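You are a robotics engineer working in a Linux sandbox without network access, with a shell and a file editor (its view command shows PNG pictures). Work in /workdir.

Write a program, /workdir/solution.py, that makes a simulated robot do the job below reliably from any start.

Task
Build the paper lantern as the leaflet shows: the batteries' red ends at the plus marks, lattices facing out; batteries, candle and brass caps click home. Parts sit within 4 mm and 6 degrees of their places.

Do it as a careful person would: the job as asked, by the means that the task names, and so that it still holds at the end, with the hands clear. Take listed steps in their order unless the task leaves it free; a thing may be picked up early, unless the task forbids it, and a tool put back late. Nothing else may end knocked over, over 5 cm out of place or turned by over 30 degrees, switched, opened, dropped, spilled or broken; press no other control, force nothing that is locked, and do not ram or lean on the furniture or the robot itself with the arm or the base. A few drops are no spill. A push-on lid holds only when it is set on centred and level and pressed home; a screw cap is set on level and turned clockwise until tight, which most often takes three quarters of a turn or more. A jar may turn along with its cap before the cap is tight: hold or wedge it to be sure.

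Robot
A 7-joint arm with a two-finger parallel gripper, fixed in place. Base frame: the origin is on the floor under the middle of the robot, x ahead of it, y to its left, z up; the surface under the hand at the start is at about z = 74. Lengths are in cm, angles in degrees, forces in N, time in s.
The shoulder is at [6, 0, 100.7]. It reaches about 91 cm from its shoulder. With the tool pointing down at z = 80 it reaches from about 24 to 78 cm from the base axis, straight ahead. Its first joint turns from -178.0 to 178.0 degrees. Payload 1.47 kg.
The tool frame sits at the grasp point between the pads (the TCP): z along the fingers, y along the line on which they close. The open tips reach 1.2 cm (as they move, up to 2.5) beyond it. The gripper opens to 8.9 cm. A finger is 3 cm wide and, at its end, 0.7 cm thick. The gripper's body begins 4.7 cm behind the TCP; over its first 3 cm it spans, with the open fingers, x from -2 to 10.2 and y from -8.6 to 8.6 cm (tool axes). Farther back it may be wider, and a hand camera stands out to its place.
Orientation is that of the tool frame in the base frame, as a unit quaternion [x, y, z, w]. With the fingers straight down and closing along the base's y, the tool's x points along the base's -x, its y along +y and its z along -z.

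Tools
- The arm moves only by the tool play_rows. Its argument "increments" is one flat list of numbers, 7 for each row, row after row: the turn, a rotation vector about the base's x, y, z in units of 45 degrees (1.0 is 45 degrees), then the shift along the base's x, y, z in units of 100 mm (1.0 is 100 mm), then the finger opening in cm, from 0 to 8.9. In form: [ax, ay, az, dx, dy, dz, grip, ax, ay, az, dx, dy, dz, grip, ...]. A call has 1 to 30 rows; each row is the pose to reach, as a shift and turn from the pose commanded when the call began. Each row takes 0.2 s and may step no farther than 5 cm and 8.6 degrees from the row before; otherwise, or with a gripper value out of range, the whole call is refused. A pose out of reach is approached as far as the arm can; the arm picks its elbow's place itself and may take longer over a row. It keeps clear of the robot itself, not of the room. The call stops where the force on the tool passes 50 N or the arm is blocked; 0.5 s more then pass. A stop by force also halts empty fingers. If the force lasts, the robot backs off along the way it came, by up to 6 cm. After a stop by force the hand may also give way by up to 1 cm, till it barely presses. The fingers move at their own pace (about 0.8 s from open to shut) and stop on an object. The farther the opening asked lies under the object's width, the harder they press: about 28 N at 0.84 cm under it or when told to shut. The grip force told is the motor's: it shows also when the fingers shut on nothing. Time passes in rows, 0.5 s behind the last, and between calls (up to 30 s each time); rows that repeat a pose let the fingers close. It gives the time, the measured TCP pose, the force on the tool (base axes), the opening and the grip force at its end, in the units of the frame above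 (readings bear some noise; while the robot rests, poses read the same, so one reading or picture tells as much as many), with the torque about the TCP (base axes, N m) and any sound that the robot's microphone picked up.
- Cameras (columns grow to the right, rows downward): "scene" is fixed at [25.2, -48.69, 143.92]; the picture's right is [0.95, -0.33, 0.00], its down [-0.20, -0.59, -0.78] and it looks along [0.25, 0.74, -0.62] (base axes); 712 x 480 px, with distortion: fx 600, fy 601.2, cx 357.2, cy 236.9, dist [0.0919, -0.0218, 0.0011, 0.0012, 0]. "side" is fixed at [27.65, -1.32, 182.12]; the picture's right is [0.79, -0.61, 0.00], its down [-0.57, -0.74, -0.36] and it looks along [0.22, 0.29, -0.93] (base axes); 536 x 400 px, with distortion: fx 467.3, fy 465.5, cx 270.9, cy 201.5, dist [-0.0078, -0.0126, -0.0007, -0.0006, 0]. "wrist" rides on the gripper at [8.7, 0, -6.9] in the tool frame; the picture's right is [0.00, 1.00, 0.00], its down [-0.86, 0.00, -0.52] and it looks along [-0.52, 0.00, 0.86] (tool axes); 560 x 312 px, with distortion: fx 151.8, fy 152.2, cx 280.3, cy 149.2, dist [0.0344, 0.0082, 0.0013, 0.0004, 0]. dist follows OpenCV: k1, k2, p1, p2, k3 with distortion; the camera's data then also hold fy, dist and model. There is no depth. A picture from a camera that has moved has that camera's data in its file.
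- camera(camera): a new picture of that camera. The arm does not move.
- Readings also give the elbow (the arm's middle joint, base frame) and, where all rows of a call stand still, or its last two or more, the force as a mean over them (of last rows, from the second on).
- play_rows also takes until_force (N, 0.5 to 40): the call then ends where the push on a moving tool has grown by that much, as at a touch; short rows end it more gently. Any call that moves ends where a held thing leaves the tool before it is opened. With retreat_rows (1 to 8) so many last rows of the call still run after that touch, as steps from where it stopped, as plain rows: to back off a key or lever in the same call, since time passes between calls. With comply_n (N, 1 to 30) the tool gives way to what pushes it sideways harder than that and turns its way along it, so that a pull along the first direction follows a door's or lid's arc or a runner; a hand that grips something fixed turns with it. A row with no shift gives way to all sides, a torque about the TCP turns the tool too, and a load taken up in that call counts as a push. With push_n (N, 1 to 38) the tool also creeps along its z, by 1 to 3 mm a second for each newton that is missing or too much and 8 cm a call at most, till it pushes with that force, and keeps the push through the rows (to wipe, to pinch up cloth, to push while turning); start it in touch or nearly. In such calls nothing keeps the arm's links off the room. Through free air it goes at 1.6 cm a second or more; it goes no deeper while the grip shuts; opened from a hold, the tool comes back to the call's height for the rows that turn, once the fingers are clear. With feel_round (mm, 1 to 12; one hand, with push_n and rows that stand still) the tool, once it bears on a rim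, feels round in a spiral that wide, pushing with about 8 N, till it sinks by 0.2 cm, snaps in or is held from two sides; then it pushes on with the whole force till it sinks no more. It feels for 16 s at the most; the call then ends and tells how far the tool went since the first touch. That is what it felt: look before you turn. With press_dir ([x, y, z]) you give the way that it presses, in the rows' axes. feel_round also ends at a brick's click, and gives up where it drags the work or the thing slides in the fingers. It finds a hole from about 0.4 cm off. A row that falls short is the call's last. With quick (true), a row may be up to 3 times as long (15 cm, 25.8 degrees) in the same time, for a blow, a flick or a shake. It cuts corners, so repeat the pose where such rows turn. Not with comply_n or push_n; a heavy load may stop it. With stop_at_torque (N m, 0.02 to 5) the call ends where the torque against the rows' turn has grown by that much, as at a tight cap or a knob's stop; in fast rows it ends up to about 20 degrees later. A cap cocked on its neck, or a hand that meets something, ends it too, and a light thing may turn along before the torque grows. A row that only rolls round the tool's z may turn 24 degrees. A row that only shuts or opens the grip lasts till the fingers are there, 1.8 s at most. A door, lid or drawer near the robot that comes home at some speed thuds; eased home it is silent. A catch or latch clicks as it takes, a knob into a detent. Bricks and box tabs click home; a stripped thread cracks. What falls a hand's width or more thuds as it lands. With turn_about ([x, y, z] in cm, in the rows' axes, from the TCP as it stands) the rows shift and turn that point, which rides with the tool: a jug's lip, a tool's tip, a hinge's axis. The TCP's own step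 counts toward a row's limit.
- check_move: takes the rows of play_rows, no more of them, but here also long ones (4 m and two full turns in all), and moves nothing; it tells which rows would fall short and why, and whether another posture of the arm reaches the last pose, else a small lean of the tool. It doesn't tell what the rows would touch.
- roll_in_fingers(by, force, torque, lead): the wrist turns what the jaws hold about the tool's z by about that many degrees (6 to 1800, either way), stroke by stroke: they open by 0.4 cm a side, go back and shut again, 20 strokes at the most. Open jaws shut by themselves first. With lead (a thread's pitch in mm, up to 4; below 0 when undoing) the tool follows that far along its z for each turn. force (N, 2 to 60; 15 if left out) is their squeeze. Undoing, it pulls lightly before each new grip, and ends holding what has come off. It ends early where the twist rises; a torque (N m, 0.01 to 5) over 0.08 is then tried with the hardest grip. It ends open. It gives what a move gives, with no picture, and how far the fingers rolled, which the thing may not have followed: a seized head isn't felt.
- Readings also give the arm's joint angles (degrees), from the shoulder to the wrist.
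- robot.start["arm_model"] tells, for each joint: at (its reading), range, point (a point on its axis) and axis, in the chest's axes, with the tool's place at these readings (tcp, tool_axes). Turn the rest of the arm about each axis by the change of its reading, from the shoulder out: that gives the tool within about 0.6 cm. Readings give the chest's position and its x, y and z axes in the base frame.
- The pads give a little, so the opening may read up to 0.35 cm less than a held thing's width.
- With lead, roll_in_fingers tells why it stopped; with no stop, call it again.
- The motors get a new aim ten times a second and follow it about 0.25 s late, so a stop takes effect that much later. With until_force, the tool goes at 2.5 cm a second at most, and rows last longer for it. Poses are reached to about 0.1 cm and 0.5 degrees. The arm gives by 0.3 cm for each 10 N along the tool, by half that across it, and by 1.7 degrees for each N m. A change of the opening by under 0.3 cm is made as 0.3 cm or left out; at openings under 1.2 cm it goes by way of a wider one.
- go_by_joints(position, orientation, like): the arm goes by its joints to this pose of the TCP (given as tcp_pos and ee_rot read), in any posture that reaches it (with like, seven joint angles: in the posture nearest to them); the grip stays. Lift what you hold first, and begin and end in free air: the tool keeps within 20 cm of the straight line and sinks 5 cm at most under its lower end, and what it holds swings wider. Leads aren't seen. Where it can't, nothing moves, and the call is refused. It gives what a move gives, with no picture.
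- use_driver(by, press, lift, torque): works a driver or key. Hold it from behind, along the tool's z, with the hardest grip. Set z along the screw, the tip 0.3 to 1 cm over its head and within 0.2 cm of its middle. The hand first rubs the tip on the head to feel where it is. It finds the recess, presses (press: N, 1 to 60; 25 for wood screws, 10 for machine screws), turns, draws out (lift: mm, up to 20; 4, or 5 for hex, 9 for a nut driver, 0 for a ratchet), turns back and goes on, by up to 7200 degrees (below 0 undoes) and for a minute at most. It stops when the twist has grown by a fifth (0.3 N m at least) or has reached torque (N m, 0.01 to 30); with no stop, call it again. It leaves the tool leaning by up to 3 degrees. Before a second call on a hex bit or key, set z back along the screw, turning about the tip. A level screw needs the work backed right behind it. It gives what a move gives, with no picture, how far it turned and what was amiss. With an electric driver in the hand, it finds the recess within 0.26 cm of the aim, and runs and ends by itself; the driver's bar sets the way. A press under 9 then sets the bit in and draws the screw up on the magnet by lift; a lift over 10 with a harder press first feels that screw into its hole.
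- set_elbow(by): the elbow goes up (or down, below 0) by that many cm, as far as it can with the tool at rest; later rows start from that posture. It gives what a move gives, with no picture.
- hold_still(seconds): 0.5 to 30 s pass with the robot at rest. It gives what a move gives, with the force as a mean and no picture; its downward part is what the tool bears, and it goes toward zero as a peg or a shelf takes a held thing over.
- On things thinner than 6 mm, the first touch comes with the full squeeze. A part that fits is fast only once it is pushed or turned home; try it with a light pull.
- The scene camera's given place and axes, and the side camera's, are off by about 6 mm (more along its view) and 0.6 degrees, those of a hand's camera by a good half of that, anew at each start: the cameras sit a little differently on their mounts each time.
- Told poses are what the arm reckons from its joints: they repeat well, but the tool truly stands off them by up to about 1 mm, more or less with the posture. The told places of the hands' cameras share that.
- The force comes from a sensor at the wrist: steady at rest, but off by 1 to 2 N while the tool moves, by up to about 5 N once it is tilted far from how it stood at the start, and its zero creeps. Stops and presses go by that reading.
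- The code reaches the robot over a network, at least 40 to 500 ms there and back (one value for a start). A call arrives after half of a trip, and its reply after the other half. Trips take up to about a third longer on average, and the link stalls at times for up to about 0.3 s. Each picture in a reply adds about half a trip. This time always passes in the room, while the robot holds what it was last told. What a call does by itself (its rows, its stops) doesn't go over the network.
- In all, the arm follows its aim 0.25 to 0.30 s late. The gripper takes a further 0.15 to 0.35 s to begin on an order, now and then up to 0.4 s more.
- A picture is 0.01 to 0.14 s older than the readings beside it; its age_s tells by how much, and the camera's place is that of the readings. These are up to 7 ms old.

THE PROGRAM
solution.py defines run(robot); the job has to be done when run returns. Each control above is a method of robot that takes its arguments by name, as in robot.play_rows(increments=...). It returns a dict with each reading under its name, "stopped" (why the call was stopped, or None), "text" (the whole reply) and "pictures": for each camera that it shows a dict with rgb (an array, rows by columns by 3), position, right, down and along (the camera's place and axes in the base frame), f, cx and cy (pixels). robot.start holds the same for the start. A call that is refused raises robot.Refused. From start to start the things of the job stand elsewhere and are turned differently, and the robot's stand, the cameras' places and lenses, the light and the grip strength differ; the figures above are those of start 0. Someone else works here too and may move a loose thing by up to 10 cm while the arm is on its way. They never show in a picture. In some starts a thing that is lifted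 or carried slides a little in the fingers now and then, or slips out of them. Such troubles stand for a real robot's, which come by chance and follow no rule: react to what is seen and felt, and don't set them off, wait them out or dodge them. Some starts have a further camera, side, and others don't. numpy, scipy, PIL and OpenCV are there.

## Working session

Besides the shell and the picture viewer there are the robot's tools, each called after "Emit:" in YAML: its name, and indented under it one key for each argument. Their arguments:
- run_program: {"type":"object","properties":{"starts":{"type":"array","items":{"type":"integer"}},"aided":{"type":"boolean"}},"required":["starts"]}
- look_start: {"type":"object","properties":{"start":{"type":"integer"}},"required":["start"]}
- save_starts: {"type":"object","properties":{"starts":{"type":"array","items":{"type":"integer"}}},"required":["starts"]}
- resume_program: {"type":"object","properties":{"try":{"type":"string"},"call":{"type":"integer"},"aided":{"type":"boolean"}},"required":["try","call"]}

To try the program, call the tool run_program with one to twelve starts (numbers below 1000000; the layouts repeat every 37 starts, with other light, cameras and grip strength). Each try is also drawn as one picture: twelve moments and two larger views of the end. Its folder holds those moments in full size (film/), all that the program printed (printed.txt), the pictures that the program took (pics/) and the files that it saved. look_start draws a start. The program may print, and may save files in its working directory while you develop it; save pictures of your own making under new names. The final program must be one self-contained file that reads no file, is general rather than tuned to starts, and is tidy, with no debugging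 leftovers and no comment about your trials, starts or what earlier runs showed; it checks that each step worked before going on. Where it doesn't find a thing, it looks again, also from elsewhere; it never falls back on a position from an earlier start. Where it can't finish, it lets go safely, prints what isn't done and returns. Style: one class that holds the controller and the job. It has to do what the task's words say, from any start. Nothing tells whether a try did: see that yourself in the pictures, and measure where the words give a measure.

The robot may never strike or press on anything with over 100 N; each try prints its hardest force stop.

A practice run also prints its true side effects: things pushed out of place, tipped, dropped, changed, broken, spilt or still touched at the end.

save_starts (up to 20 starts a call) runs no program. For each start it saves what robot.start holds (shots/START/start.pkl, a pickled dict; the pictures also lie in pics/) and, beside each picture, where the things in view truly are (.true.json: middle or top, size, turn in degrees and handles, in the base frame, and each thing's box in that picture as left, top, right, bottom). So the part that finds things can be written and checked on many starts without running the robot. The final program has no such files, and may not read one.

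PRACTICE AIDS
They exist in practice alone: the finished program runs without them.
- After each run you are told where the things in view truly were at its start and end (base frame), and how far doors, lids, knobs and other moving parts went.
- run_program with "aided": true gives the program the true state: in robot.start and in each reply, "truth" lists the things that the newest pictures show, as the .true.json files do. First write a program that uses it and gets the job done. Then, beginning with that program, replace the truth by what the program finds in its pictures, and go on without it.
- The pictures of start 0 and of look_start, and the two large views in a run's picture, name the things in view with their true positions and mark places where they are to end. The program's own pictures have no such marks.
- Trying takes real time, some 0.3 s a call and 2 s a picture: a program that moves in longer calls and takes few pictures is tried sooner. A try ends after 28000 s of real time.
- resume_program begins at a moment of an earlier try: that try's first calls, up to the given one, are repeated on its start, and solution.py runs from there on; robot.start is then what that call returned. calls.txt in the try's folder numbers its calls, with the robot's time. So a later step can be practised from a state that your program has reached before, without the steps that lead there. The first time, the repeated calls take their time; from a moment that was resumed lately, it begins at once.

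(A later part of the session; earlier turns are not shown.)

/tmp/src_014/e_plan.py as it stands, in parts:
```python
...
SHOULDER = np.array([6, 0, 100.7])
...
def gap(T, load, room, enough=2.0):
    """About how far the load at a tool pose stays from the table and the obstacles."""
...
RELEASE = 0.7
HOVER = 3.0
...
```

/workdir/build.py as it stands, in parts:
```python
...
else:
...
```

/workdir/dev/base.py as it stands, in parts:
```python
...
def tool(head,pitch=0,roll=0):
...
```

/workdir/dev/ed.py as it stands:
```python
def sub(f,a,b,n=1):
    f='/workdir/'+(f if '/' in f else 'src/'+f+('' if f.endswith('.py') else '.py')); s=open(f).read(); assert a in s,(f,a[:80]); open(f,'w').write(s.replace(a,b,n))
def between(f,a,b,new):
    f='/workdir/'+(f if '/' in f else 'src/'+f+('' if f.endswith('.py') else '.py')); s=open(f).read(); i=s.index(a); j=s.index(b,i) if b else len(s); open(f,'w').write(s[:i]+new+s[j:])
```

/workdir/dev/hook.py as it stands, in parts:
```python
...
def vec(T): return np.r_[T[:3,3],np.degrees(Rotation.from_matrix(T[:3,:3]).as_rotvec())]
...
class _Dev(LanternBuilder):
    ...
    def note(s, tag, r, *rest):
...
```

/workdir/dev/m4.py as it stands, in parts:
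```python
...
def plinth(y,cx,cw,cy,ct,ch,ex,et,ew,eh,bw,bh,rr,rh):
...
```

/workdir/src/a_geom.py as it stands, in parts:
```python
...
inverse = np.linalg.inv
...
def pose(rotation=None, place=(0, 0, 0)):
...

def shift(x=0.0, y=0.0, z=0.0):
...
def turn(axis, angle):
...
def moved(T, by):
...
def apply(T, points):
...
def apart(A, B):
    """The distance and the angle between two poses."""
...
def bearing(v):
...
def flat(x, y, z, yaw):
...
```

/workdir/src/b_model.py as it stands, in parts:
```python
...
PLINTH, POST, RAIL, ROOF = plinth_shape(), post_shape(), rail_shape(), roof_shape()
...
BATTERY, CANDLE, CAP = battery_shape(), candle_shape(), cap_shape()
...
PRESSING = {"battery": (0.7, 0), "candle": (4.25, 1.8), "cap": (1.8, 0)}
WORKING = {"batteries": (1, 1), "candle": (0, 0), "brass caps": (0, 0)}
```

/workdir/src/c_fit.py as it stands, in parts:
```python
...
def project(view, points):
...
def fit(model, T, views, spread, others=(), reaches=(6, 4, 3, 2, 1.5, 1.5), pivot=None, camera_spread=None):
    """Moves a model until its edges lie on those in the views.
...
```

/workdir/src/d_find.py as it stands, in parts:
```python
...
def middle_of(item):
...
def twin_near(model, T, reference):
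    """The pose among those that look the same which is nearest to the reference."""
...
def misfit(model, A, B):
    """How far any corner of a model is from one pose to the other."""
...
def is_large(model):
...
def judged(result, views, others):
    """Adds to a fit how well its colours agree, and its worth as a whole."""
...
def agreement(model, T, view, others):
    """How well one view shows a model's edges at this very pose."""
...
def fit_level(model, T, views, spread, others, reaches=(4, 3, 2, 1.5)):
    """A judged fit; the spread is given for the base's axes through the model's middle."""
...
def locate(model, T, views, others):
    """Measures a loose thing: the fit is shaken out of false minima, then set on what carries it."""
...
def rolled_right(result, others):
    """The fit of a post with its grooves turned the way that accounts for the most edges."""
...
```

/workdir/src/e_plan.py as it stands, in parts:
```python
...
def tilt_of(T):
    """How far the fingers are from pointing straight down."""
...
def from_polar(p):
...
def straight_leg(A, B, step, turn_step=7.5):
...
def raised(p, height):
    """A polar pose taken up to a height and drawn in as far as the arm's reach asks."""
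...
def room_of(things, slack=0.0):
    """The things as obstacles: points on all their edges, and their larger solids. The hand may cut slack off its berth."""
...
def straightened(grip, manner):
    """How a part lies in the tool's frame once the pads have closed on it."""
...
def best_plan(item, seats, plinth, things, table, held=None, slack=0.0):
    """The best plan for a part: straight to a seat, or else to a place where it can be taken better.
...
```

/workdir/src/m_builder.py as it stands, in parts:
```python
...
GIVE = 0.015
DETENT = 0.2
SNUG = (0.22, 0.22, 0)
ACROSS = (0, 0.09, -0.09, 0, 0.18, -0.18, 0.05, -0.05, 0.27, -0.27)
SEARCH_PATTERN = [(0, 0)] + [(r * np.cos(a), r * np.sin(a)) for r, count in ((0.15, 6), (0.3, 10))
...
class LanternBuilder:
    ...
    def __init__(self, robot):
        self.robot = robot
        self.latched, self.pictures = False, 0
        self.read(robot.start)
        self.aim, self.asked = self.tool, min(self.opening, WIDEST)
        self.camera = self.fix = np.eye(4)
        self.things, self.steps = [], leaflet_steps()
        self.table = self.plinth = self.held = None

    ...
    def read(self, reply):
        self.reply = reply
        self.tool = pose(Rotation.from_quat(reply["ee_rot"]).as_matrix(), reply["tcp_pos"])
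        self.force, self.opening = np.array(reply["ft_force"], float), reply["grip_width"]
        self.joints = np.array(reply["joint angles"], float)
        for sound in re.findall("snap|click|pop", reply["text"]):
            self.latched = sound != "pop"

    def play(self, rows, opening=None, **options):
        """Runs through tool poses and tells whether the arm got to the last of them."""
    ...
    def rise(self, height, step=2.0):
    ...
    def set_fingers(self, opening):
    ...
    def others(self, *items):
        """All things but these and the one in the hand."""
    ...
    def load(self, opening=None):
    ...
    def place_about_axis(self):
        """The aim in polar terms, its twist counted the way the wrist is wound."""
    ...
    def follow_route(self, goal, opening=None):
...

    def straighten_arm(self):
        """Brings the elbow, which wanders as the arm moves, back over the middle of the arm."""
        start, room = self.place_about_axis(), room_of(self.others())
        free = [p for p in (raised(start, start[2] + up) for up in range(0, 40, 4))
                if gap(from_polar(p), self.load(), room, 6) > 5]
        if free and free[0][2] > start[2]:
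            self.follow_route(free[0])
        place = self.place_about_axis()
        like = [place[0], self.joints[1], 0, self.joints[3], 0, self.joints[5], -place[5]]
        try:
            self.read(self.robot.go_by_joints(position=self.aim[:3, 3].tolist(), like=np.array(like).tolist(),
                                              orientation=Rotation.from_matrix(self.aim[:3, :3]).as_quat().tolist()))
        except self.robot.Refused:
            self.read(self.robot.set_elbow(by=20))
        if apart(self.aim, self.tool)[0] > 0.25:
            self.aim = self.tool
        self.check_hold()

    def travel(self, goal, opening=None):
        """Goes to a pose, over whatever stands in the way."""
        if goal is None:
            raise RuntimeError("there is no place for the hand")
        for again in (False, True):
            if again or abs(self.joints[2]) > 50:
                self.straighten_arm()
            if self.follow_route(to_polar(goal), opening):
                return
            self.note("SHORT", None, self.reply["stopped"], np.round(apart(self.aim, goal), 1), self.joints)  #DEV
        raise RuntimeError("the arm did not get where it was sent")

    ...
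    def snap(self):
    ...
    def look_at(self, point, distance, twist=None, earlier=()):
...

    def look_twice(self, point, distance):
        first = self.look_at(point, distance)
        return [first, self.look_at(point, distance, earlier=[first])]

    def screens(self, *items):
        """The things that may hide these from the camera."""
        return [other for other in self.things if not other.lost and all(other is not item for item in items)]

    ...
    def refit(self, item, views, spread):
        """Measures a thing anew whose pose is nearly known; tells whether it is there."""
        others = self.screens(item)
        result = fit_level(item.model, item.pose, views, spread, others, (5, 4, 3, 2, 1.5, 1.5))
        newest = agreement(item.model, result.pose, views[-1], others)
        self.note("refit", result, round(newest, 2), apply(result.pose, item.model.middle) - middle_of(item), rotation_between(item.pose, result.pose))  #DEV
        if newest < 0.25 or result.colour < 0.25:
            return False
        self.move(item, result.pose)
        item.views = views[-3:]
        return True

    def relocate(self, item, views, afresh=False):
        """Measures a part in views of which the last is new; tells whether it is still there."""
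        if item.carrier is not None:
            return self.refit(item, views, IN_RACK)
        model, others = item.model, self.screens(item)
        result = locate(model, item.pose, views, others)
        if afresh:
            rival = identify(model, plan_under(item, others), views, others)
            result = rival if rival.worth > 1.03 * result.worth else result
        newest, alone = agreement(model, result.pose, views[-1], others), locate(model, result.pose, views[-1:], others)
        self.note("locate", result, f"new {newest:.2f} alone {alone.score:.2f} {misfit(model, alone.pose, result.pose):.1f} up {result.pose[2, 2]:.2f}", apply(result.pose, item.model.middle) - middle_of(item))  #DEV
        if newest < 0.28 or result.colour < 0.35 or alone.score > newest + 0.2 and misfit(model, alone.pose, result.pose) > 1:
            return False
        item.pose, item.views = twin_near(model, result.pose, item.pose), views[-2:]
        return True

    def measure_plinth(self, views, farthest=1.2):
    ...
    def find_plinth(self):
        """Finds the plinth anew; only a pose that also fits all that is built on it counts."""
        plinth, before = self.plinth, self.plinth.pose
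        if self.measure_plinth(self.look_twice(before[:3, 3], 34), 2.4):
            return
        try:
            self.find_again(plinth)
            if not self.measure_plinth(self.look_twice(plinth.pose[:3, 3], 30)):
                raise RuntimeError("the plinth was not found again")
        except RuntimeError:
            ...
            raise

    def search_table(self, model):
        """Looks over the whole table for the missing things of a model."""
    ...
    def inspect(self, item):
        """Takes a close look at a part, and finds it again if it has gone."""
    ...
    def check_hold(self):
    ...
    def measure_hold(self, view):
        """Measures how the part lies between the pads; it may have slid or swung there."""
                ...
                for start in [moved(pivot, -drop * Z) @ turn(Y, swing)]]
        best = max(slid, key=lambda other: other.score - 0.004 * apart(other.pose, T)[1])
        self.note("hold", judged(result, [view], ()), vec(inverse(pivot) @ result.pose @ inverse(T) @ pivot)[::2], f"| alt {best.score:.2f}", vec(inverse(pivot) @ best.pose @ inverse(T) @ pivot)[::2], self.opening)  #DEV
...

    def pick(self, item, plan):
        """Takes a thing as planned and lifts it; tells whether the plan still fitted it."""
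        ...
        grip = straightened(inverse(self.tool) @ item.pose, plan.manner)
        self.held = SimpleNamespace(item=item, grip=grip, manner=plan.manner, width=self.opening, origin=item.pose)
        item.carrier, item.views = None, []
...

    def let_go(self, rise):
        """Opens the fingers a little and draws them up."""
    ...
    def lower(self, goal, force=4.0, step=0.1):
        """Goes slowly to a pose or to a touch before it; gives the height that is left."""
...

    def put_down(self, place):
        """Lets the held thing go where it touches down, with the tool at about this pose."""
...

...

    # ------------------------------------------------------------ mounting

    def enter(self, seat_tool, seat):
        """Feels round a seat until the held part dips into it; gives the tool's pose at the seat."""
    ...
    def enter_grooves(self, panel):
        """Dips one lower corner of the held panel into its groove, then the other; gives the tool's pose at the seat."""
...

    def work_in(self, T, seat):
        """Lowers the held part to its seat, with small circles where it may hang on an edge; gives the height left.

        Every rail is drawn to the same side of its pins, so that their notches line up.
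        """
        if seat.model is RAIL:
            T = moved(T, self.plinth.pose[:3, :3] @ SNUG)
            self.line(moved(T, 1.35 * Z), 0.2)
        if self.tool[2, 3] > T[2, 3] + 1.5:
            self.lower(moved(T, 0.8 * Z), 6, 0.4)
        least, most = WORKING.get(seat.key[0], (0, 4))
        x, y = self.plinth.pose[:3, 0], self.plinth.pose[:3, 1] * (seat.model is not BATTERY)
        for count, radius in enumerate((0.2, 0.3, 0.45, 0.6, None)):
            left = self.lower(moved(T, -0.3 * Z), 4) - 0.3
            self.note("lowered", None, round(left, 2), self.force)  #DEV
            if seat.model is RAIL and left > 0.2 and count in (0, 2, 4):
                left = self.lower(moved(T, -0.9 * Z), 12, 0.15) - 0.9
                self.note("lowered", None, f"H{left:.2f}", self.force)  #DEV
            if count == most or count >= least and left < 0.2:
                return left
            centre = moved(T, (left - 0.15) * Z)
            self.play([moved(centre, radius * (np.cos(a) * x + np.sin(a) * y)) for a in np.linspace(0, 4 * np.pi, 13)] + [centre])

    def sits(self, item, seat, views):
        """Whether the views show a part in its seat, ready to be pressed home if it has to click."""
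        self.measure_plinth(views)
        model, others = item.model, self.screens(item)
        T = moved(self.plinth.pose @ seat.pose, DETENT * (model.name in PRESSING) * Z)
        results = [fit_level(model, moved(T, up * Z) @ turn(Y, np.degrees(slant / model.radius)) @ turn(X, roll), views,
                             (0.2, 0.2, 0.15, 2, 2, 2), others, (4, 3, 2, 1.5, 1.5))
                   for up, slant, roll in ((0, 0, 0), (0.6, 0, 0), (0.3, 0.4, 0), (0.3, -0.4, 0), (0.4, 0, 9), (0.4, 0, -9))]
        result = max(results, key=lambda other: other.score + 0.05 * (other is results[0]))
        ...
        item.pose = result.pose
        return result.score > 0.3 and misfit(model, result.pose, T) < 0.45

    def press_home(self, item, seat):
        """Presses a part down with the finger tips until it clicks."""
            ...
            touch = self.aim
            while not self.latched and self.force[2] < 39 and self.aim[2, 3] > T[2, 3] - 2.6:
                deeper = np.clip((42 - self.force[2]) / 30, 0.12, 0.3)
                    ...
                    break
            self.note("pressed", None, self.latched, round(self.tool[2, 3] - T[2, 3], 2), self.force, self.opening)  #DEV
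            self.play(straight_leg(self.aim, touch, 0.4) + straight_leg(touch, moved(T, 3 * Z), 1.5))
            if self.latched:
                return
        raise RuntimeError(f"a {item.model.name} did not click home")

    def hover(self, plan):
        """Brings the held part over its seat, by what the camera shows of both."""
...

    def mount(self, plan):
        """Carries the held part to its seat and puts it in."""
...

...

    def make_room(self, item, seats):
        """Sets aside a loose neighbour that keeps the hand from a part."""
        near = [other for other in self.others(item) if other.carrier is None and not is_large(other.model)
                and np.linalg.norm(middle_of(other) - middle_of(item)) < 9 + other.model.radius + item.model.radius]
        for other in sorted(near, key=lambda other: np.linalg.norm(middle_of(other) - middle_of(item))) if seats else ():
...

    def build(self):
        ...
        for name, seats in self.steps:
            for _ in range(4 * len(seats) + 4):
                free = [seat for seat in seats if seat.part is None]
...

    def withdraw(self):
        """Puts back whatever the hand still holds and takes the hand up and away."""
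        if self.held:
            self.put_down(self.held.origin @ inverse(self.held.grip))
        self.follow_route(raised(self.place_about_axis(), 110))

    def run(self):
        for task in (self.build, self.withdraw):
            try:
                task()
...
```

```bash
cd /workdir && cat > /tmp/e1.py <<'E'
exec(open('/workdir/dev/ed.py').read())
M='m_builder'
sub(M,'SNUG = (0.22, 0.22, 0)\n','SWAYS = (0.6, 0.9, 1.1, 1.1, 1.3, 1.1, 1.3, 1.1)\n')
between(M,'    def straighten_arm(self):','    def travel(self, goal','''    def swing_to(self, goal, like):
        """Goes to a pose by the joints, in a posture like the given one; tells whether that could be done."""
        try:
            self.read(self.robot.go_by_joints(position=goal[:3, 3].tolist(), like=np.array(like, float).tolist(),
                                              orientation=Rotation.from_matrix(goal[:3, :3]).as_quat().tolist()))
        except self.robot.Refused:
            return False
        self.aim = goal if apart(goal, self.tool)[0] < 0.25 else self.tool
        self.check_hold()
        return True

    def straighten_arm(self):
        """Brings the elbow, which wanders as the arm moves, back over the middle of the arm."""
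        start, room = self.place_about_axis(), room_of(self.others())
        free = [p for p in (raised(start, start[2] + up) for up in range(0, 40, 4))
                if gap(from_polar(p), self.load(), room, 6) > 5]
        if free and free[0][2] > start[2]:
            self.follow_route(free[0])
        place = self.place_about_axis()
        if self.joints[5] < 0 or not self.swing_to(self.aim, [place[0], self.joints[1], 0, self.joints[3], 0, self.joints[5], -place[5]]):
            self.rise(max(0, 108 - self.aim[2, 3]))
            self.swing_to(from_polar((place[0], 42, 112, 0, 0, 0)), [place[0], 0, 0, 100, 0, 80, 0])

''')
between(M,'    def look_twice(self','    def screens(','''    def look_round(self, point, distance, count=2):
        views = []
        for _ in range(count):
            views.append(self.look_at(point, distance, earlier=views))
        return views

''')
for _ in range(3): sub(M,'self.look_twice(','self.look_round(')
sub(M,'''        result = fit_level(item.model, item.pose, views, spread, others, (5, 4, 3, 2, 1.5, 1.5))
''','''        results = [fit_level(item.model, item.pose @ turn(X, lean), views, spread, others, (5, 4, 3, 2, 1.5, 1.5))
                   for lean in ((0, -4, 4, -8, 8) if item.model in PANELS else (0,))]
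        result = max(results, key=lambda other: other.worth + 0.05 * (other is results[0]))
''')
between(M,"            result = rival if rival.worth > 1.03","        item.pose, item.views = twin_near",'''            result = rival if rival.worth > 1.03 * result.worth else result
            result = rolled_right(result, others) if model is POST else result
        newest, alone = agreement(model, result.pose, views[-1], others), locate(model, result.pose, views[-1:], others)
        drift = np.linalg.norm(np.subtract(*project(views[-1], [middle_of(result), middle_of(alone)])))
        self.note("locate", result, f"new {newest:.2f} alone {alone.score:.2f} {drift:.1f} up {result.pose[2, 2]:.2f}", apply(result.pose, item.model.middle) - middle_of(item))  #DEV
        if newest < 0.28 or result.colour < 0.35 or alone.score > newest + 0.2 and drift > 4:
            return False
''')
sub(M,"item.pose, item.views = twin_near(model, result.pose, item.pose), views[-2:]","item.pose, item.views = twin_near(model, result.pose, item.pose), views[-3:]")
sub(M,"views = self.look_round(point, distance) if item.carrier is None else [self.look_at(point, distance + 3)]",
      "views = self.look_round(point, distance + 3, 1) if item.carrier else self.look_round(point, distance, 2 + (item.model is POST))")
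between(M,'        best = max(slid, key=','    def pick(self','''        best = max(slid, key=lambda other: merit(other) - 0.004 * apart(other.pose, T)[1])
        self.note("hold", judged(result, [view], ()), vec(inverse(pivot) @ result.pose @ inverse(T) @ pivot)[::2], f"| alt {best.score:.2f} n{best.seen:.0f}", vec(inverse(pivot) @ best.pose @ inverse(T) @ pivot)[::2], self.opening)  #DEV
        if merit(best) - 0.004 * apart(best.pose, T)[1] > result.score + 0.08:
            result = best
            self.note("slid", judged(result, [view], ()), vec(inverse(pivot) @ result.pose @ inverse(T) @ pivot)[::2])  #DEV
        held.grip = straightened(inverse(view.tool) @ result.pose, held.manner)
        held.item.pose = view.tool @ held.grip

    def has_slid(self):
        """Whether the held part lies much otherwise than when the fingers closed on it."""
        held = self.held
        distance, angle = apart(held.taken @ shift(*held.manner.anchor), held.grip @ shift(*held.manner.anchor))
        return distance > 0.6 or angle > 2.5

''')
sub(M,'''        best = max(slid, key=lambda other: merit''','''
        def merit(other):
            return other.score * min(1, 1.1 * other.seen / (result.seen + 1))

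        best = max(slid, key=lambda other: merit''')
sub(M,"self.held = SimpleNamespace(item=item, grip=grip, manner","self.held = SimpleNamespace(item=item, grip=grip, taken=grip, manner")
between(M,'    def put_down(self, place):','    # ------------------------------------------------------------ mounting','''    def touch_down(self, place):
        """Lowers the held thing until it bears on something, with the tool at about this pose."""
        self.travel(moved(place, HOVER * Z))
        if self.lower(moved(place, 0.7 * Z), 4, 0.5) > 0.3:
            self.rise(0.5)
        self.lower(moved(place, -1.0 * Z), 3, 0.08)

    def square_up(self, stand):
        """Lets the held panel settle on its lower edge between loosened fingers, and takes it anew, upright."""
        held = self.held
        panel = self.tool @ held.grip
        panel = flat(*panel[:2, 3], stand[2, 3], bearing(panel[:3, 0]))
        upright = panel @ shift(z=held.manner.anchor[2]) @ turn(X if held.grip[0, 0] > 0 else Y, 180)
        self.set_fingers(held.manner.width + RELEASE)
        self.play(straight_leg(self.aim, upright, 0.4, 3), until_force=6)
        self.set_fingers(held.manner.width - 0.9)
        panel = inverse(self.tool) @ panel
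        self.rise(HOVER, 0.8)
        self.check_hold()
        view = self.snap()
        result = max((fit(held.item.model, view.tool @ panel @ shift(x), [view], (0.3, 0.01, 0.03, 0.2, 0.2, 0.3), (), (4, 3, 2, 1.5, 1.5))
                      for x in np.arange(-1.5, 1.6, 0.25)), key=lambda other: other.score)
        self.note("squared", judged(result, [view], ()), vec(inverse(view.tool @ panel) @ result.pose))  #DEV
        held.grip = held.taken = straightened(inverse(view.tool) @ result.pose, held.manner)

    def set_aside(self, plan):
        """Puts the held thing on a free place; a panel, which can't stand alone, is only taken anew there."""
        item = self.held.item
        for _ in range(2):
            place = plan.place @ inverse(plan.grasp) @ inverse(self.held.grip)
            place[:3, :3] = (plan.goal @ inverse(self.held.grip) if item.model is POST and plan.goal[2, 2] > 0.9 else plan.place)[:3, :3]
            self.travel(moved(place, HOVER * Z))
            self.measure_hold(self.snap())
        place[2, 3] += apply(plan.goal, item.model.corners)[:, 2].min() - apply(place @ self.held.grip, item.model.corners)[:, 2].min()
        self.touch_down(place)
        item.moves += 1
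        if item.model in PANELS:
            return self.square_up(plan.goal)
        self.let_go(HOVER + 2)
        item.pose = plan.goal

    def put_back(self):
        """Lets the held thing go where it was taken."""
        if self.held:
            self.touch_down(self.held.origin @ inverse(self.held.grip))
            self.let_go(HOVER + 2)

''')
between(M,'    def work_in(self, T, seat):','    def sits(self','''    def work_in(self, T, seat):
        """Lowers the held part to its seat, with small circles where it may hang on an edge; gives the height left."""
        least, most = WORKING.get(seat.key[0], (0, 4))
        x, y = self.plinth.pose[:3, 0], self.plinth.pose[:3, 1] * (seat.model is not BATTERY)
        for count, radius in enumerate((0.2, 0.3, 0.45, 0.6, None)):
            left = self.lower(moved(T, -0.3 * Z), 4) - 0.3
            self.note("lowered", None, round(left, 2), self.force)  #DEV
            if count == most or count >= least and left < 0.2:
                return left
            centre = moved(T, (left - 0.15) * Z)
            self.play([moved(centre, radius * (np.cos(a) * x + np.sin(a) * y)) for a in np.linspace(0, 4 * np.pi, 13)] + [centre])

    def interlock(self, T):
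        """Sways the held rail on its pins under a light push until its notches take; gives the height left.

        The posts lean along with it, so the circles have to be wide before one rail slides on the other.
        """
        for count, radius in enumerate((*SWAYS, None)):
            left = self.lower(moved(T, -0.4 * Z), 4) - 0.4
            self.note("lowered", None, round(left, 2), self.force)  #DEV
            if 0.12 < left < 0.5:
                left = self.lower(moved(T, -0.8 * Z), 10, 0.15) - 0.8
                self.note("lowered", None, f"H{left:.2f}", self.force)  #DEV
            if left < 0.18 or radius is None:
                return left
            centre, angles = moved(T, (left - 0.25) * Z), (-1) ** count * np.linspace(0, 2.4 * np.pi, 30)
            radii = radius * np.minimum(1, np.minimum(np.arange(30), np.arange(30)[::-1]) / 3)
            self.play([moved(centre, self.plinth.pose[:3, :3] @ (r * np.cos(a), r * np.sin(a), 0)) for r, a in zip(radii, angles)])
            self.note("swayed", None, radius, round(self.tool[2, 3] - T[2, 3], 2), self.force, self.reply["ft_torque"])  #DEV

''')
between(M,'    def mount(self, plan):','    def make_room(self','''    def insert(self, goal, seat):
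        """Works the held part into its seat."""
        model = seat.model
        T = self.enter_grooves(goal) if model in PANELS else self.enter(goal @ inverse(self.held.grip), seat)
        if self.tool[2, 3] > T[2, 3] + 1.7:
            self.lower(moved(T, 0.8 * Z), 6, 0.4)
        left = self.interlock(T) if model is RAIL else self.work_in(T, seat)
        if left > max(0.8, seat.entry / 4):
            raise RuntimeError(f"a {model.name} stuck on its way down")

    def secure(self, item, seat):
        """Notes a part that sits in its seat as built, after pressing it home if it has to click."""
        if item.model.name in PRESSING and item is not self.latched:
            self.press_home(item, seat)
        item.pose, item.carrier, seat.part = self.plinth.pose @ seat.pose, self.plinth, item

    def mount(self, plan):
        """Carries the held part to its seat and puts it in."""
        item, seat = self.held.item, plan.seat
        self.hover(plan)
        if item.model in PANELS and self.has_slid():
            raise RuntimeError("a panel has slid in the fingers")
        goal = self.plinth.pose @ plan.goal
        try:
            self.insert(goal, seat)
        except RuntimeError:
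            self.rise(max(1, goal[2, 3] + plan.rise - (self.aim @ self.held.grip)[2, 3]) if self.held else 4, 1.0)
            self.check_hold()
            raise
        finally:
            seat.tries += 1
        self.let_go(7)
        if not self.sits(item, seat, [self.snap()]):
            self.inspect(item)
            measured = item.pose
            if not self.sits(item, seat, item.views):
                item.pose = measured
                raise RuntimeError(f"a {item.model.name} does not sit in its place")
        self.secure(item, seat)

    # ------------------------------------------------------------ the job

    def plan_for(self, item, seats):
        plans = (best_plan(item, seats, self.plinth, self.things, self.table, self.held, slack) for slack in (0, 0.15))
        return next(filter(None, plans), None)

    def deliver(self, plan, seats):
        """Takes the held part where the plan says; after a mishap it tries anew, then sets the part down."""
        item = self.held.item
        for attempt in range(9):
            try:
                self.mount(plan) if plan.seat else self.set_aside(plan)
                take_anew = False
            except RuntimeError as trouble:
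                self.note("MISHAP", None, trouble)  #DEV
                if not self.held:
                    raise
                take_anew = item.model in PANELS or attempt > 1 + 2 * (item.model is POST)
            plan = self.held and (take_anew and self.plan_for(item, []) or self.plan_for(item, seats))
            if not plan:
                break
            self.note("replan", None, plan.seat and plan.seat.key, f"cost {plan.cost:.1f} tilt {tilt_of(plan.place):.0f}", plan.place[:3, 3])  #DEV
        self.put_back()

    def choose(self, seats):
        """The loose part to take next for some seats; one that lies on the plinth comes first."""
        model = seats[0].model

        def rank(item):
            in_the_way = np.abs(apply(inverse(self.plinth.pose), middle_of(item))[:2]).max() < 8
            distance = np.linalg.norm((middle_of(item) - SHOULDER)[:2])
            return item.failures - 3 * in_the_way, -distance if model in PANELS else distance

        for _ in range(3):
            loose = [item for item in self.things if item.model is model and item.carrier is not self.plinth]
            if model is RAIL:
                loose = sorted(loose, key=lambda item: -item.pose[2, 2] * seats[0].pose[2, 2])[:len(seats)]
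            if loose:
                return min(loose, key=rank)
            self.search_table(model)
        raise RuntimeError(f"no {model.name} was found")

    def fetch(self, item, seats):
        """One attempt at putting a part into one of the seats, or at making it ready for that."""
        item.failures += 1
        self.working_on = item
        self.inspect(item)
        for seat in seats:
            if item.failures % 3 and misfit(item.model, item.pose, self.plinth.pose @ seat.pose) < SEATED:
                return self.secure(item, seat)
        for _ in range(3):
            plan = self.plan_for(item, seats)
            if plan is None:
                return self.make_room(item, seats)
            self.note("plan", None, item.model.name, plan.seat and plan.seat.key, f"cost {plan.cost:.1f} open {plan.opening:.1f} gap {plan.gap:.2f} tilt {tilt_of(item.pose @ plan.grasp):.0f}/{tilt_of(plan.place):.0f}", vec(plan.grasp))  #DEV
            if self.pick(item, plan):
                item.failures = 0
                return self.deliver(plan, seats)

''')
sub(M,"misfit(model, result.pose, T) < 0.45","misfit(model, result.pose, T) < SEATED")
sub(M,"DETENT = 0.2\n","DETENT = 0.2\nSEATED = 0.45\n")
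sub(M,'''        self.latched, self.pictures = False, 0
''','''        self.working_on, self.latched, self.pictures = None, None, 0
''')
sub(M,'''self.latched = sound != "pop"''','''self.latched = None if sound == "pop" else self.working_on''')
sub(M,"while not self.latched and self.force","while item is not self.latched and self.force")
sub(M,'''self.note("pressed", None, self.latched,''','''self.note("pressed", None, item is self.latched,''')
sub(M,"            if self.latched:\n","            if item is self.latched:\n")
sub(M,"if other.carrier is None and not is_large(other.model)\n","if other.carrier is None and not is_large(other.model) and other.model not in PANELS\n")
sub(M,"range(4 * len(seats) + 4)","range(5 * len(seats) + 6)")
between(M,'    def withdraw(self):','            try:\n                task()','''    def withdraw(self):
        """Takes the hand up and away, empty."""
        if self.held:
            self.let_go(2)
        self.follow_route(raised(self.place_about_axis(), 110))

    def run(self):
        for task in (self.build, self.put_back, self.withdraw):
''')
E
python /tmp/e1.py && grep -n "put_down\|look_twice" src/m_builder.py; python build.py && sed -n '/def press_home/,/def hover/p' src/m_builder.py
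```

```text
2107 lines
    def press_home(self, item, seat):
        """Presses a part down with the finger tips until it clicks."""
        top, opening = PRESSING[item.model.name]
        point, room = (self.plinth.pose @ seat.pose)[:3, 3] + top * Z, room_of(self.others(item))
        poses = [hand_pose(point + tip_reach(opening) * Z, bearing(self.plinth.pose[:3, 0]) + k * 90) for k in range(4)]
        T = min(poses, key=lambda T: strain(T) + apart(T, self.aim)[1] / 100 + 9 * (gap(T, hand_load(opening), room) < 0.1))
        self.travel(moved(T, 3 * Z), opening)
        for _ in range(3):
            self.line(moved(T, 1.2 * Z))
            self.lower(moved(T, -0.2 * Z), 5, 0.15)
            touch = self.aim
            while item is not self.latched and self.force[2] < 39 and self.aim[2, 3] > T[2, 3] - 2.6:
                deeper = np.clip((42 - self.force[2]) / 30, 0.12, 0.3)
                if not self.line(moved(self.aim, np.r_[GIVE * self.force[:2], -deeper]), 0.2):
                    break
            self.note("pressed", None, item is self.latched, round(self.tool[2, 3] - T[2, 3], 2), self.force, self.opening)  #DEV
            self.play(straight_leg(self.aim, touch, 0.4) + straight_leg(touch, moved(T, 3 * Z), 1.5))
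            if item is self.latched:
                return
        raise RuntimeError(f"a {item.model.name} did not click home")

    def hover(self, plan):
```

```bash
cd /workdir && cat > /tmp/e2.py <<'E'
exec(open('/workdir/dev/ed.py').read())
M='m_builder'
between(M,'''        item = self.held.item
        for _ in range(2):
            place = plan.place''','''        item.moves += 1''','''        item, corners = self.held.item, self.held.item.model.corners

        def place():
            T = plan.goal @ inverse(self.held.grip)
            if item.model is not POST or plan.goal[2, 2] < 0.9:
                T = pose(plan.place[:3, :3], (plan.place @ inverse(self.held.grip @ plan.grasp))[:3, 3])
            return moved(T, (apply(plan.goal, corners)[:, 2].min() - apply(T @ self.held.grip, corners)[:, 2].min()) * Z)

        self.travel(moved(place(), HOVER * Z))
        self.measure_hold(self.snap())
        self.touch_down(place())
''')
sub(M,"if again or abs(self.joints[2]) > 50:","if again or abs(self.joints[2]) > 50 or self.joints[5] < 0:")
E
python /tmp/e2.py && python build.py && python -m pyflakes solution.py 2>/dev/null | head; sed -n '/def set_aside/,/def put_back/p' src/m_builder.py
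```

```text
2110 lines
    def set_aside(self, plan):
        """Puts the held thing on a free place; a panel, which can't stand alone, is only taken anew there."""
        item, corners = self.held.item, self.held.item.model.corners

        def place():
            T = plan.goal @ inverse(self.held.grip)
            if item.model is not POST or plan.goal[2, 2] < 0.9:
                T = pose(plan.place[:3, :3], (plan.place @ inverse(self.held.grip @ plan.grasp))[:3, 3])
            return moved(T, (apply(plan.goal, corners)[:, 2].min() - apply(T @ self.held.grip, corners)[:, 2].min()) * Z)

        self.travel(moved(place(), HOVER * Z))
        self.measure_hold(self.snap())
        self.touch_down(place())
        item.moves += 1
        if item.model in PANELS:
            return self.square_up(plan.goal)
        self.let_go(HOVER + 2)
        item.pose = plan.goal

    def put_back(self):
```

Emit:
run_program:
  starts: [2,4,6,7,20,30]
  aided: true

```text
start 2: the program ran to its end; ended at 3462 s after 2348 calls; force stops 0; side effects: none; picture: runs/021_start2/film.png
truly, at the start (base frame, cm): lantern plinth middle [36.8, -15.9, 76.0], turned 148.0 degrees; grooved post middle [44.9, -33.6, 83.0], turned -90.0 degrees; grooved post middle [44.9, -40.1, 83.0], turned -90.0 degrees; grooved post middle [44.9, -46.6, 83.0], turned -90.0 degrees; grooved post middle [44.8, -53.1, 83.0], turned -90.0 degrees; cream lattice panel middle [43.4, 21.7, 80.7], turned -89.0 degrees; red lattice panel middle [43.7, 7.3, 80.7], turned -89.0 degrees; cream lattice panel middle [50.4, 21.8, 80.7], turned -89.0 degrees; red lattice panel middle [50.7, 7.4, 80.7], turned -89.0 degrees; top rail middle [24.5, -37.9, 75.4], turned -90.0 degrees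; top rail middle [29.5, -37.9, 75.4], turned -90.0 degrees; top rail middle [34.5, -37.9, 75.4], turned -90.0 degrees; top rail middle [39.5, -37.9, 75.4], turned -90.0 degrees; lantern roof middle [33.2, 7.3, 77.1], turned -89.0 degrees; lantern battery middle [25.1, -60.4, 74.7], turned -179.0 degrees; lantern battery middle [30.1, -53.1, 75.9], turned -90.0 degrees
truly, at the end (base frame, cm): lantern plinth middle [36.8, -15.9, 76.0], turned 148.0 degrees; grooved post middle [28.5, -17.9, 83.1], turned -32.0 degrees; grooved post middle [38.7, -24.2, 83.1], turned 58.0 degrees; grooved post middle [34.8, -7.7, 83.0], turned -122.0 degrees; grooved post middle [45.1, -14.0, 83.0], turned 148.0 degrees; cream lattice panel middle [33.5, -21.1, 82.7], turned -32.0 degrees; red lattice panel middle [41.9, -19.2, 82.7], turned 58.0 degrees; cream lattice panel middle [40.0, -10.9, 82.7], turned 148.0 degrees; red lattice panel middle [31.6, -12.8, 82.7], turned -122.0 degrees; top rail middle [33.6, -21.1, 89.4], turned -32.0 degrees; top rail middle [40.0, -10.9, 89.4], turned -32.0 degrees; top rail middle [31.7, -12.8, 89.4], turned 58.0 degrees; top rail middle [41.9, -19.1, 89.4], turned 58.0 degrees; lantern roof middle [33.2, 7.3, 77.1], turned -89.0 degrees; lantern battery middle [38.6, -13.1, 77.9], turned 148.0 degrees; lantern battery middle [35.1, -18.9, 78.0], turned 148.0 degrees
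630 1114s TROUBLE no cap was found
708 1218s TROUBLE no cap was found
787 1322s TROUBLE no cap was found
864 1424s TROUBLE no cap was found
943 1529s TROUBLE no cap was found
1021 1632s TROUBLE no cap was found
Stopped: the brass caps are not all in place
Not done: brass caps, roof

start 4: the program ran to its end; ended at 944 s after 524 calls; force stops 0; side effects: none; picture: runs/021_start4/film.png
truly, at the start (base frame, cm): lantern plinth middle [46.2, -14.2, 76.0], turned 92.0 degrees; grooved post middle [54.5, -31.3, 83.0], turned -93.0 degrees; grooved post middle [54.3, -37.8, 83.0], turned -93.0 degrees; grooved post middle [54.0, -44.3, 83.0], turned -93.0 degrees; grooved post middle [53.7, -50.8, 83.0], turned -93.0 degrees; cream lattice panel middle [46.2, 29.2, 80.7], turned -93.0 degrees; red lattice panel middle [45.4, 14.8, 80.7], turned -93.0 degrees; cream lattice panel middle [53.2, 28.8, 80.7], turned -93.0 degrees; red lattice panel middle [52.4, 14.4, 80.7], turned -93.0 degrees; top rail middle [34.0, -34.7, 75.4], turned -93.0 degrees; top rail middle [39.0, -34.9, 75.4], turned -93.0 degrees; top rail middle [44.0, -35.2, 75.4], turned -93.0 degrees; top rail middle [49.0, -35.4, 75.4], turned -93.0 degrees; lantern roof middle [34.9, 10.4, 77.1], turned -161.0 degrees; lantern battery middle [30.0, -52.1, 75.3], turned 9.0 degrees; lantern battery middle [40.0, -55.3, 75.3], turned -87.0 degrees
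truly, at the end (base frame, cm): lantern plinth middle [46.2, -14.2, 76.0], turned 92.0 degrees; grooved post middle [40.5, -20.4, 83.0], turned 2.0 degrees; grooved post middle [40.0, -8.4, 83.0], turned -88.0 degrees; grooved post middle [52.5, -19.9, 83.0], turned 92.0 degrees; grooved post middle [52.0, -8.0, 83.0], turned -178.0 degrees; cream lattice panel middle [40.2, -14.4, 82.7], turned -87.0 degrees; red lattice panel middle [46.4, -20.2, 82.7], turned 2.0 degrees; cream lattice panel middle [52.3, -13.9, 82.7], turned 92.0 degrees; red lattice panel middle [46.1, -8.2, 82.7], turned -178.0 degrees; top rail middle [40.3, -14.4, 89.4], turned -88.0 degrees; top rail middle [52.2, -13.9, 89.4], turned -88.0 degrees; top rail middle [46.0, -8.2, 89.4], turned 2.0 degrees; top rail middle [46.5, -20.1, 89.4], turned 2.0 degrees; lantern roof middle [46.3, -14.2, 91.7], turned -178.0 degrees; lantern battery middle [42.8, -14.3, 78.0], turned 92.0 degrees; lantern battery middle [49.6, -14.0, 78.0], turned 92.0 degrees
The lantern is built.
524 944s END cpu 59

start 6: the program ran to its end; ended at 960 s after 543 calls; force stops 0; side effects: none; picture: runs/021_start6/film.png
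truly, at the start (base frame, cm): lantern plinth middle [38.1, -2.4, 76.0], turned -33.0 degrees; grooved post middle [49.6, -26.7, 83.0], turned -95.0 degrees; grooved post middle [49.0, -33.2, 83.0], turned -95.0 degrees; grooved post middle [48.4, -39.6, 83.0], turned -95.0 degrees; grooved post middle [47.7, -46.1, 83.0], turned -95.0 degrees; cream lattice panel middle [42.4, 32.6, 80.7], turned -92.0 degrees; red lattice panel middle [41.8, 18.2, 80.7], turned -92.0 degrees; cream lattice panel middle [49.4, 32.3, 80.7], turned -92.0 degrees; red lattice panel middle [48.8, 17.9, 80.7], turned -92.0 degrees; top rail middle [23.2, -21.0, 74.6], turned -84.0 degrees; top rail middle [33.9, -29.5, 75.4], turned -95.0 degrees; top rail middle [38.8, -30.0, 75.4], turned -95.0 degrees; top rail middle [43.8, -30.5, 75.4], turned -95.0 degrees; lantern roof middle [27.9, 20.2, 77.1], turned -90.0 degrees; lantern battery middle [31.0, -48.1, 75.5], turned -43.0 degrees; lantern battery middle [29.4, -38.0, 75.5], turned 80.0 degrees
truly, at the end (base frame, cm): lantern plinth middle [38.1, -2.4, 76.0], turned -33.0 degrees; grooved post middle [29.8, -4.3, 83.1], turned -33.0 degrees; grooved post middle [39.9, -10.8, 83.0], turned 57.0 degrees; grooved post middle [36.3, 5.8, 83.1], turned -123.0 degrees; grooved post middle [46.4, -0.7, 83.1], turned 147.0 degrees; cream lattice panel middle [34.9, -7.5, 82.7], turned -33.0 degrees; red lattice panel middle [43.2, -5.7, 82.7], turned 57.0 degrees; cream lattice panel middle [41.4, 2.5, 82.7], turned 147.0 degrees; red lattice panel middle [33.1, 0.8, 82.7], turned -122.0 degrees; top rail middle [34.9, -7.5, 89.4], turned -33.0 degrees; top rail middle [41.4, 2.6, 89.4], turned -33.0 degrees; top rail middle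 [33.1, 0.8, 89.4], turned 57.0 degrees; top rail middle [43.2, -5.7, 89.4], turned 57.0 degrees; lantern roof middle [38.2, -2.6, 91.7], turned -123.0 degrees; lantern battery middle [40.0, 0.4, 77.9], turned -33.0 degrees; lantern battery middle [36.3, -5.4, 77.9], turned -33.0 degrees
376 694s TROUBLE there is no way to take a rail
The lantern is built.
543 960s END cpu 58

start 7: the program ran to its end; ended at 1135 s after 557 calls; force stops 0; side effects: none; picture: runs/021_start7/film.png
truly, at the start (base frame, cm): lantern plinth middle [42.8, 41.5, 76.0], turned -43.0 degrees; grooved post middle [59.0, 29.9, 83.0], turned -53.0 degrees; grooved post middle [62.9, 24.7, 83.0], turned -53.0 degrees; grooved post middle [66.8, 19.5, 83.0], turned -53.0 degrees; grooved post middle [70.7, 14.3, 83.0], turned -53.0 degrees; cream lattice panel middle [9.4, 68.2, 80.7], turned -38.0 degrees; red lattice panel middle [20.8, 59.4, 80.7], turned -38.0 degrees; cream lattice panel middle [13.7, 73.8, 80.7], turned -38.0 degrees; red lattice panel middle [25.1, 64.9, 80.7], turned -38.0 degrees; top rail middle [40.1, 20.1, 75.4], turned -40.0 degrees; top rail middle [49.3, 17.2, 75.4], turned -53.0 degrees; top rail middle [53.3, 20.2, 75.4], turned -53.0 degrees; top rail middle [57.3, 23.2, 75.4], turned -53.0 degrees; lantern roof middle [20.1, 46.9, 77.1], turned 147.0 degrees; lantern battery middle [57.2, 3.7, 75.9], turned -140.0 degrees; lantern battery middle [68.4, 1.9, 74.7], turned -110.0 degrees
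truly, at the end (base frame, cm): lantern plinth middle [42.8, 41.5, 76.0], turned -43.0 degrees; grooved post middle [43.1, 33.0, 83.0], turned 47.0 degrees; grooved post middle [42.5, 50.0, 83.0], turned -133.0 degrees; grooved post middle [51.3, 41.8, 83.0], turned 137.0 degrees; grooved post middle [34.3, 41.2, 83.0], turned -43.0 degrees; cream lattice panel middle [46.9, 45.9, 82.7], turned 137.0 degrees; red lattice panel middle [47.2, 37.4, 82.7], turned 47.0 degrees; cream lattice panel middle [38.7, 37.1, 82.7], turned -43.0 degrees; red lattice panel middle [38.4, 45.6, 82.7], turned -133.0 degrees; top rail middle [38.7, 37.1, 89.4], turned 137.0 degrees; top rail middle [46.9, 45.9, 89.4], turned 137.0 degrees; top rail middle [47.2, 37.4, 89.4], turned 47.0 degrees; top rail middle [38.4, 45.6, 89.4], turned 47.0 degrees; lantern roof middle [42.8, 41.5, 91.7], turned 137.0 degrees; lantern battery middle [40.5, 39.0, 77.9], turned -43.0 degrees; lantern battery middle [45.1, 44.0, 77.9], turned -43.0 degrees
422 901s TROUBLE the fingers met something at a cap
461 972s SHORT None
The lantern is built.
557 1135s END cpu 59

start 20: the program ran to its end; ended at 1143 s after 530 calls; force stops 0; side effects: none; picture: runs/021_start20/film.png
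truly, at the start (base frame, cm): lantern plinth middle [46.5, -4.5, 76.0], turned -166.0 degrees; grooved post middle [52.9, -24.3, 83.0], turned -87.0 degrees; grooved post middle [53.3, -30.7, 83.0], turned -87.0 degrees; grooved post middle [53.6, -37.2, 83.0], turned -87.0 degrees; grooved post middle [53.9, -43.7, 83.0], turned -87.0 degrees; cream lattice panel middle [47.6, 29.9, 80.7], turned -95.0 degrees; red lattice panel middle [46.4, 15.5, 80.7], turned -95.0 degrees; cream lattice panel middle [54.6, 29.3, 80.7], turned -95.0 degrees; red lattice panel middle [53.4, 15.0, 80.7], turned -95.0 degrees; top rail middle [31.1, -18.9, 75.3], turned 103.0 degrees; top rail middle [37.8, -29.3, 75.4], turned -87.0 degrees; top rail middle [42.8, -29.0, 75.4], turned -87.0 degrees; top rail middle [47.8, -28.8, 75.4], turned -87.0 degrees; lantern roof middle [37.5, 15.1, 77.1], turned -75.0 degrees; lantern battery middle [25.2, -51.4, 74.7], turned -60.0 degrees; lantern battery middle [48.0, -53.4, 74.7], turned -116.0 degrees
truly, at the end (base frame, cm): lantern plinth middle [46.5, -4.5, 76.0], turned -166.0 degrees; grooved post middle [42.2, -11.8, 83.1], turned 15.0 degrees; grooved post middle [39.2, -0.2, 83.0], turned -76.0 degrees; grooved post middle [53.8, -8.8, 83.0], turned 105.0 degrees; grooved post middle [50.8, 2.8, 83.0], turned -166.0 degrees; cream lattice panel middle [48.0, -10.3, 82.7], turned 15.0 degrees; red lattice panel middle [40.7, -6.0, 82.7], turned -76.0 degrees; cream lattice panel middle [45.0, 1.4, 82.7], turned -165.0 degrees; red lattice panel middle [52.3, -3.0, 82.7], turned 105.0 degrees; top rail middle [45.0, 1.3, 89.4], turned -165.0 degrees; top rail middle [48.0, -10.3, 89.4], turned 14.0 degrees; top rail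 middle [40.7, -6.0, 89.4], turned -75.0 degrees; top rail middle [52.3, -3.0, 89.4], turned -75.0 degrees; lantern roof middle [46.6, -4.4, 91.7], turned -76.0 degrees; lantern battery middle [47.4, -7.8, 77.9], turned -166.0 degrees; lantern battery middle [45.7, -1.2, 77.9], turned -166.0 degrees
The lantern is built.
530 1142s END cpu 68

start 30: the program ran to its end; ended at 476 s after 224 calls; force stops 0; side effects: lantern cell0 on the floor; picture: runs/021_start30/film.png
truly, at the start (base frame, cm): lantern plinth middle [43.4, 46.8, 76.0], turned 166.0 degrees; grooved post middle [61.5, 33.2, 83.0], turned -45.0 degrees; grooved post middle [66.1, 28.6, 83.0], turned -45.0 degrees; grooved post middle [70.7, 24.0, 83.0], turned -45.0 degrees; grooved post middle [75.3, 19.4, 83.0], turned -45.0 degrees; cream lattice panel middle [17.4, 70.2, 80.7], turned -44.0 degrees; red lattice panel middle [27.8, 60.2, 80.7], turned -44.0 degrees; cream lattice panel middle [22.3, 75.2, 80.7], turned -44.0 degrees; red lattice panel middle [32.6, 65.2, 80.7], turned -44.0 degrees; top rail middle [46.2, 16.5, 75.4], turned 129.0 degrees; top rail middle [53.7, 19.3, 75.4], turned -45.0 degrees; top rail middle [57.2, 22.8, 75.4], turned -45.0 degrees; top rail middle [60.7, 26.4, 75.4], turned -45.0 degrees; lantern roof middle [19.1, 54.0, 77.1], turned -131.0 degrees; lantern battery middle [59.2, 1.1, 75.1], turned 7.0 degrees; lantern battery middle [65.0, 13.8, 75.5], turned -148.0 degrees
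truly, at the end (base frame, cm): lantern plinth middle [43.5, 47.2, 76.0], turned 167.0 degrees; grooved post middle [61.5, 33.2, 83.0], turned -45.0 degrees; grooved post middle [66.1, 28.6, 83.0], turned -45.0 degrees; grooved post middle [70.7, 24.0, 83.0], turned -45.0 degrees; grooved post middle [75.3, 19.4, 83.0], turned -45.0 degrees; cream lattice panel middle [17.4, 70.2, 80.7], turned -44.0 degrees; red lattice panel middle [27.8, 60.2, 80.7], turned -44.0 degrees; cream lattice panel middle [22.3, 75.2, 80.7], turned -44.0 degrees; red lattice panel middle [32.6, 65.2, 80.7], turned -44.0 degrees; top rail middle [46.2, 16.5, 75.4], turned 129.0 degrees; top rail middle [53.7, 19.3, 75.4], turned -45.0 degrees; top rail middle [57.2, 22.8, 75.4], turned -45.0 degrees; top rail middle [60.7, 26.4, 75.4], turned -45.0 degrees; lantern roof middle [19.1, 54.0, 77.1], turned -131.0 degrees; lantern battery middle [47.8, -14.8, 0.7], turned -142.0 degrees; lantern battery middle [44.4, 50.5, 77.9], turned 167.0 degrees
36 87s TROUBLE a battery slipped out of the fingers
108 214s TROUBLE a battery could not be made out
144 282s TROUBLE the fingers did not get hold of a battery
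155 303s TROUBLE the fingers did not get hold of a battery
168 329s TROUBLE the fingers did not get hold of a battery
172 334s TROUBLE there is no way to take a battery
Stopped: the batteries are not all in place
Not done: batteries, candle, posts, cream panels, red panels, lower rails, upper rails, brass caps, roof
```

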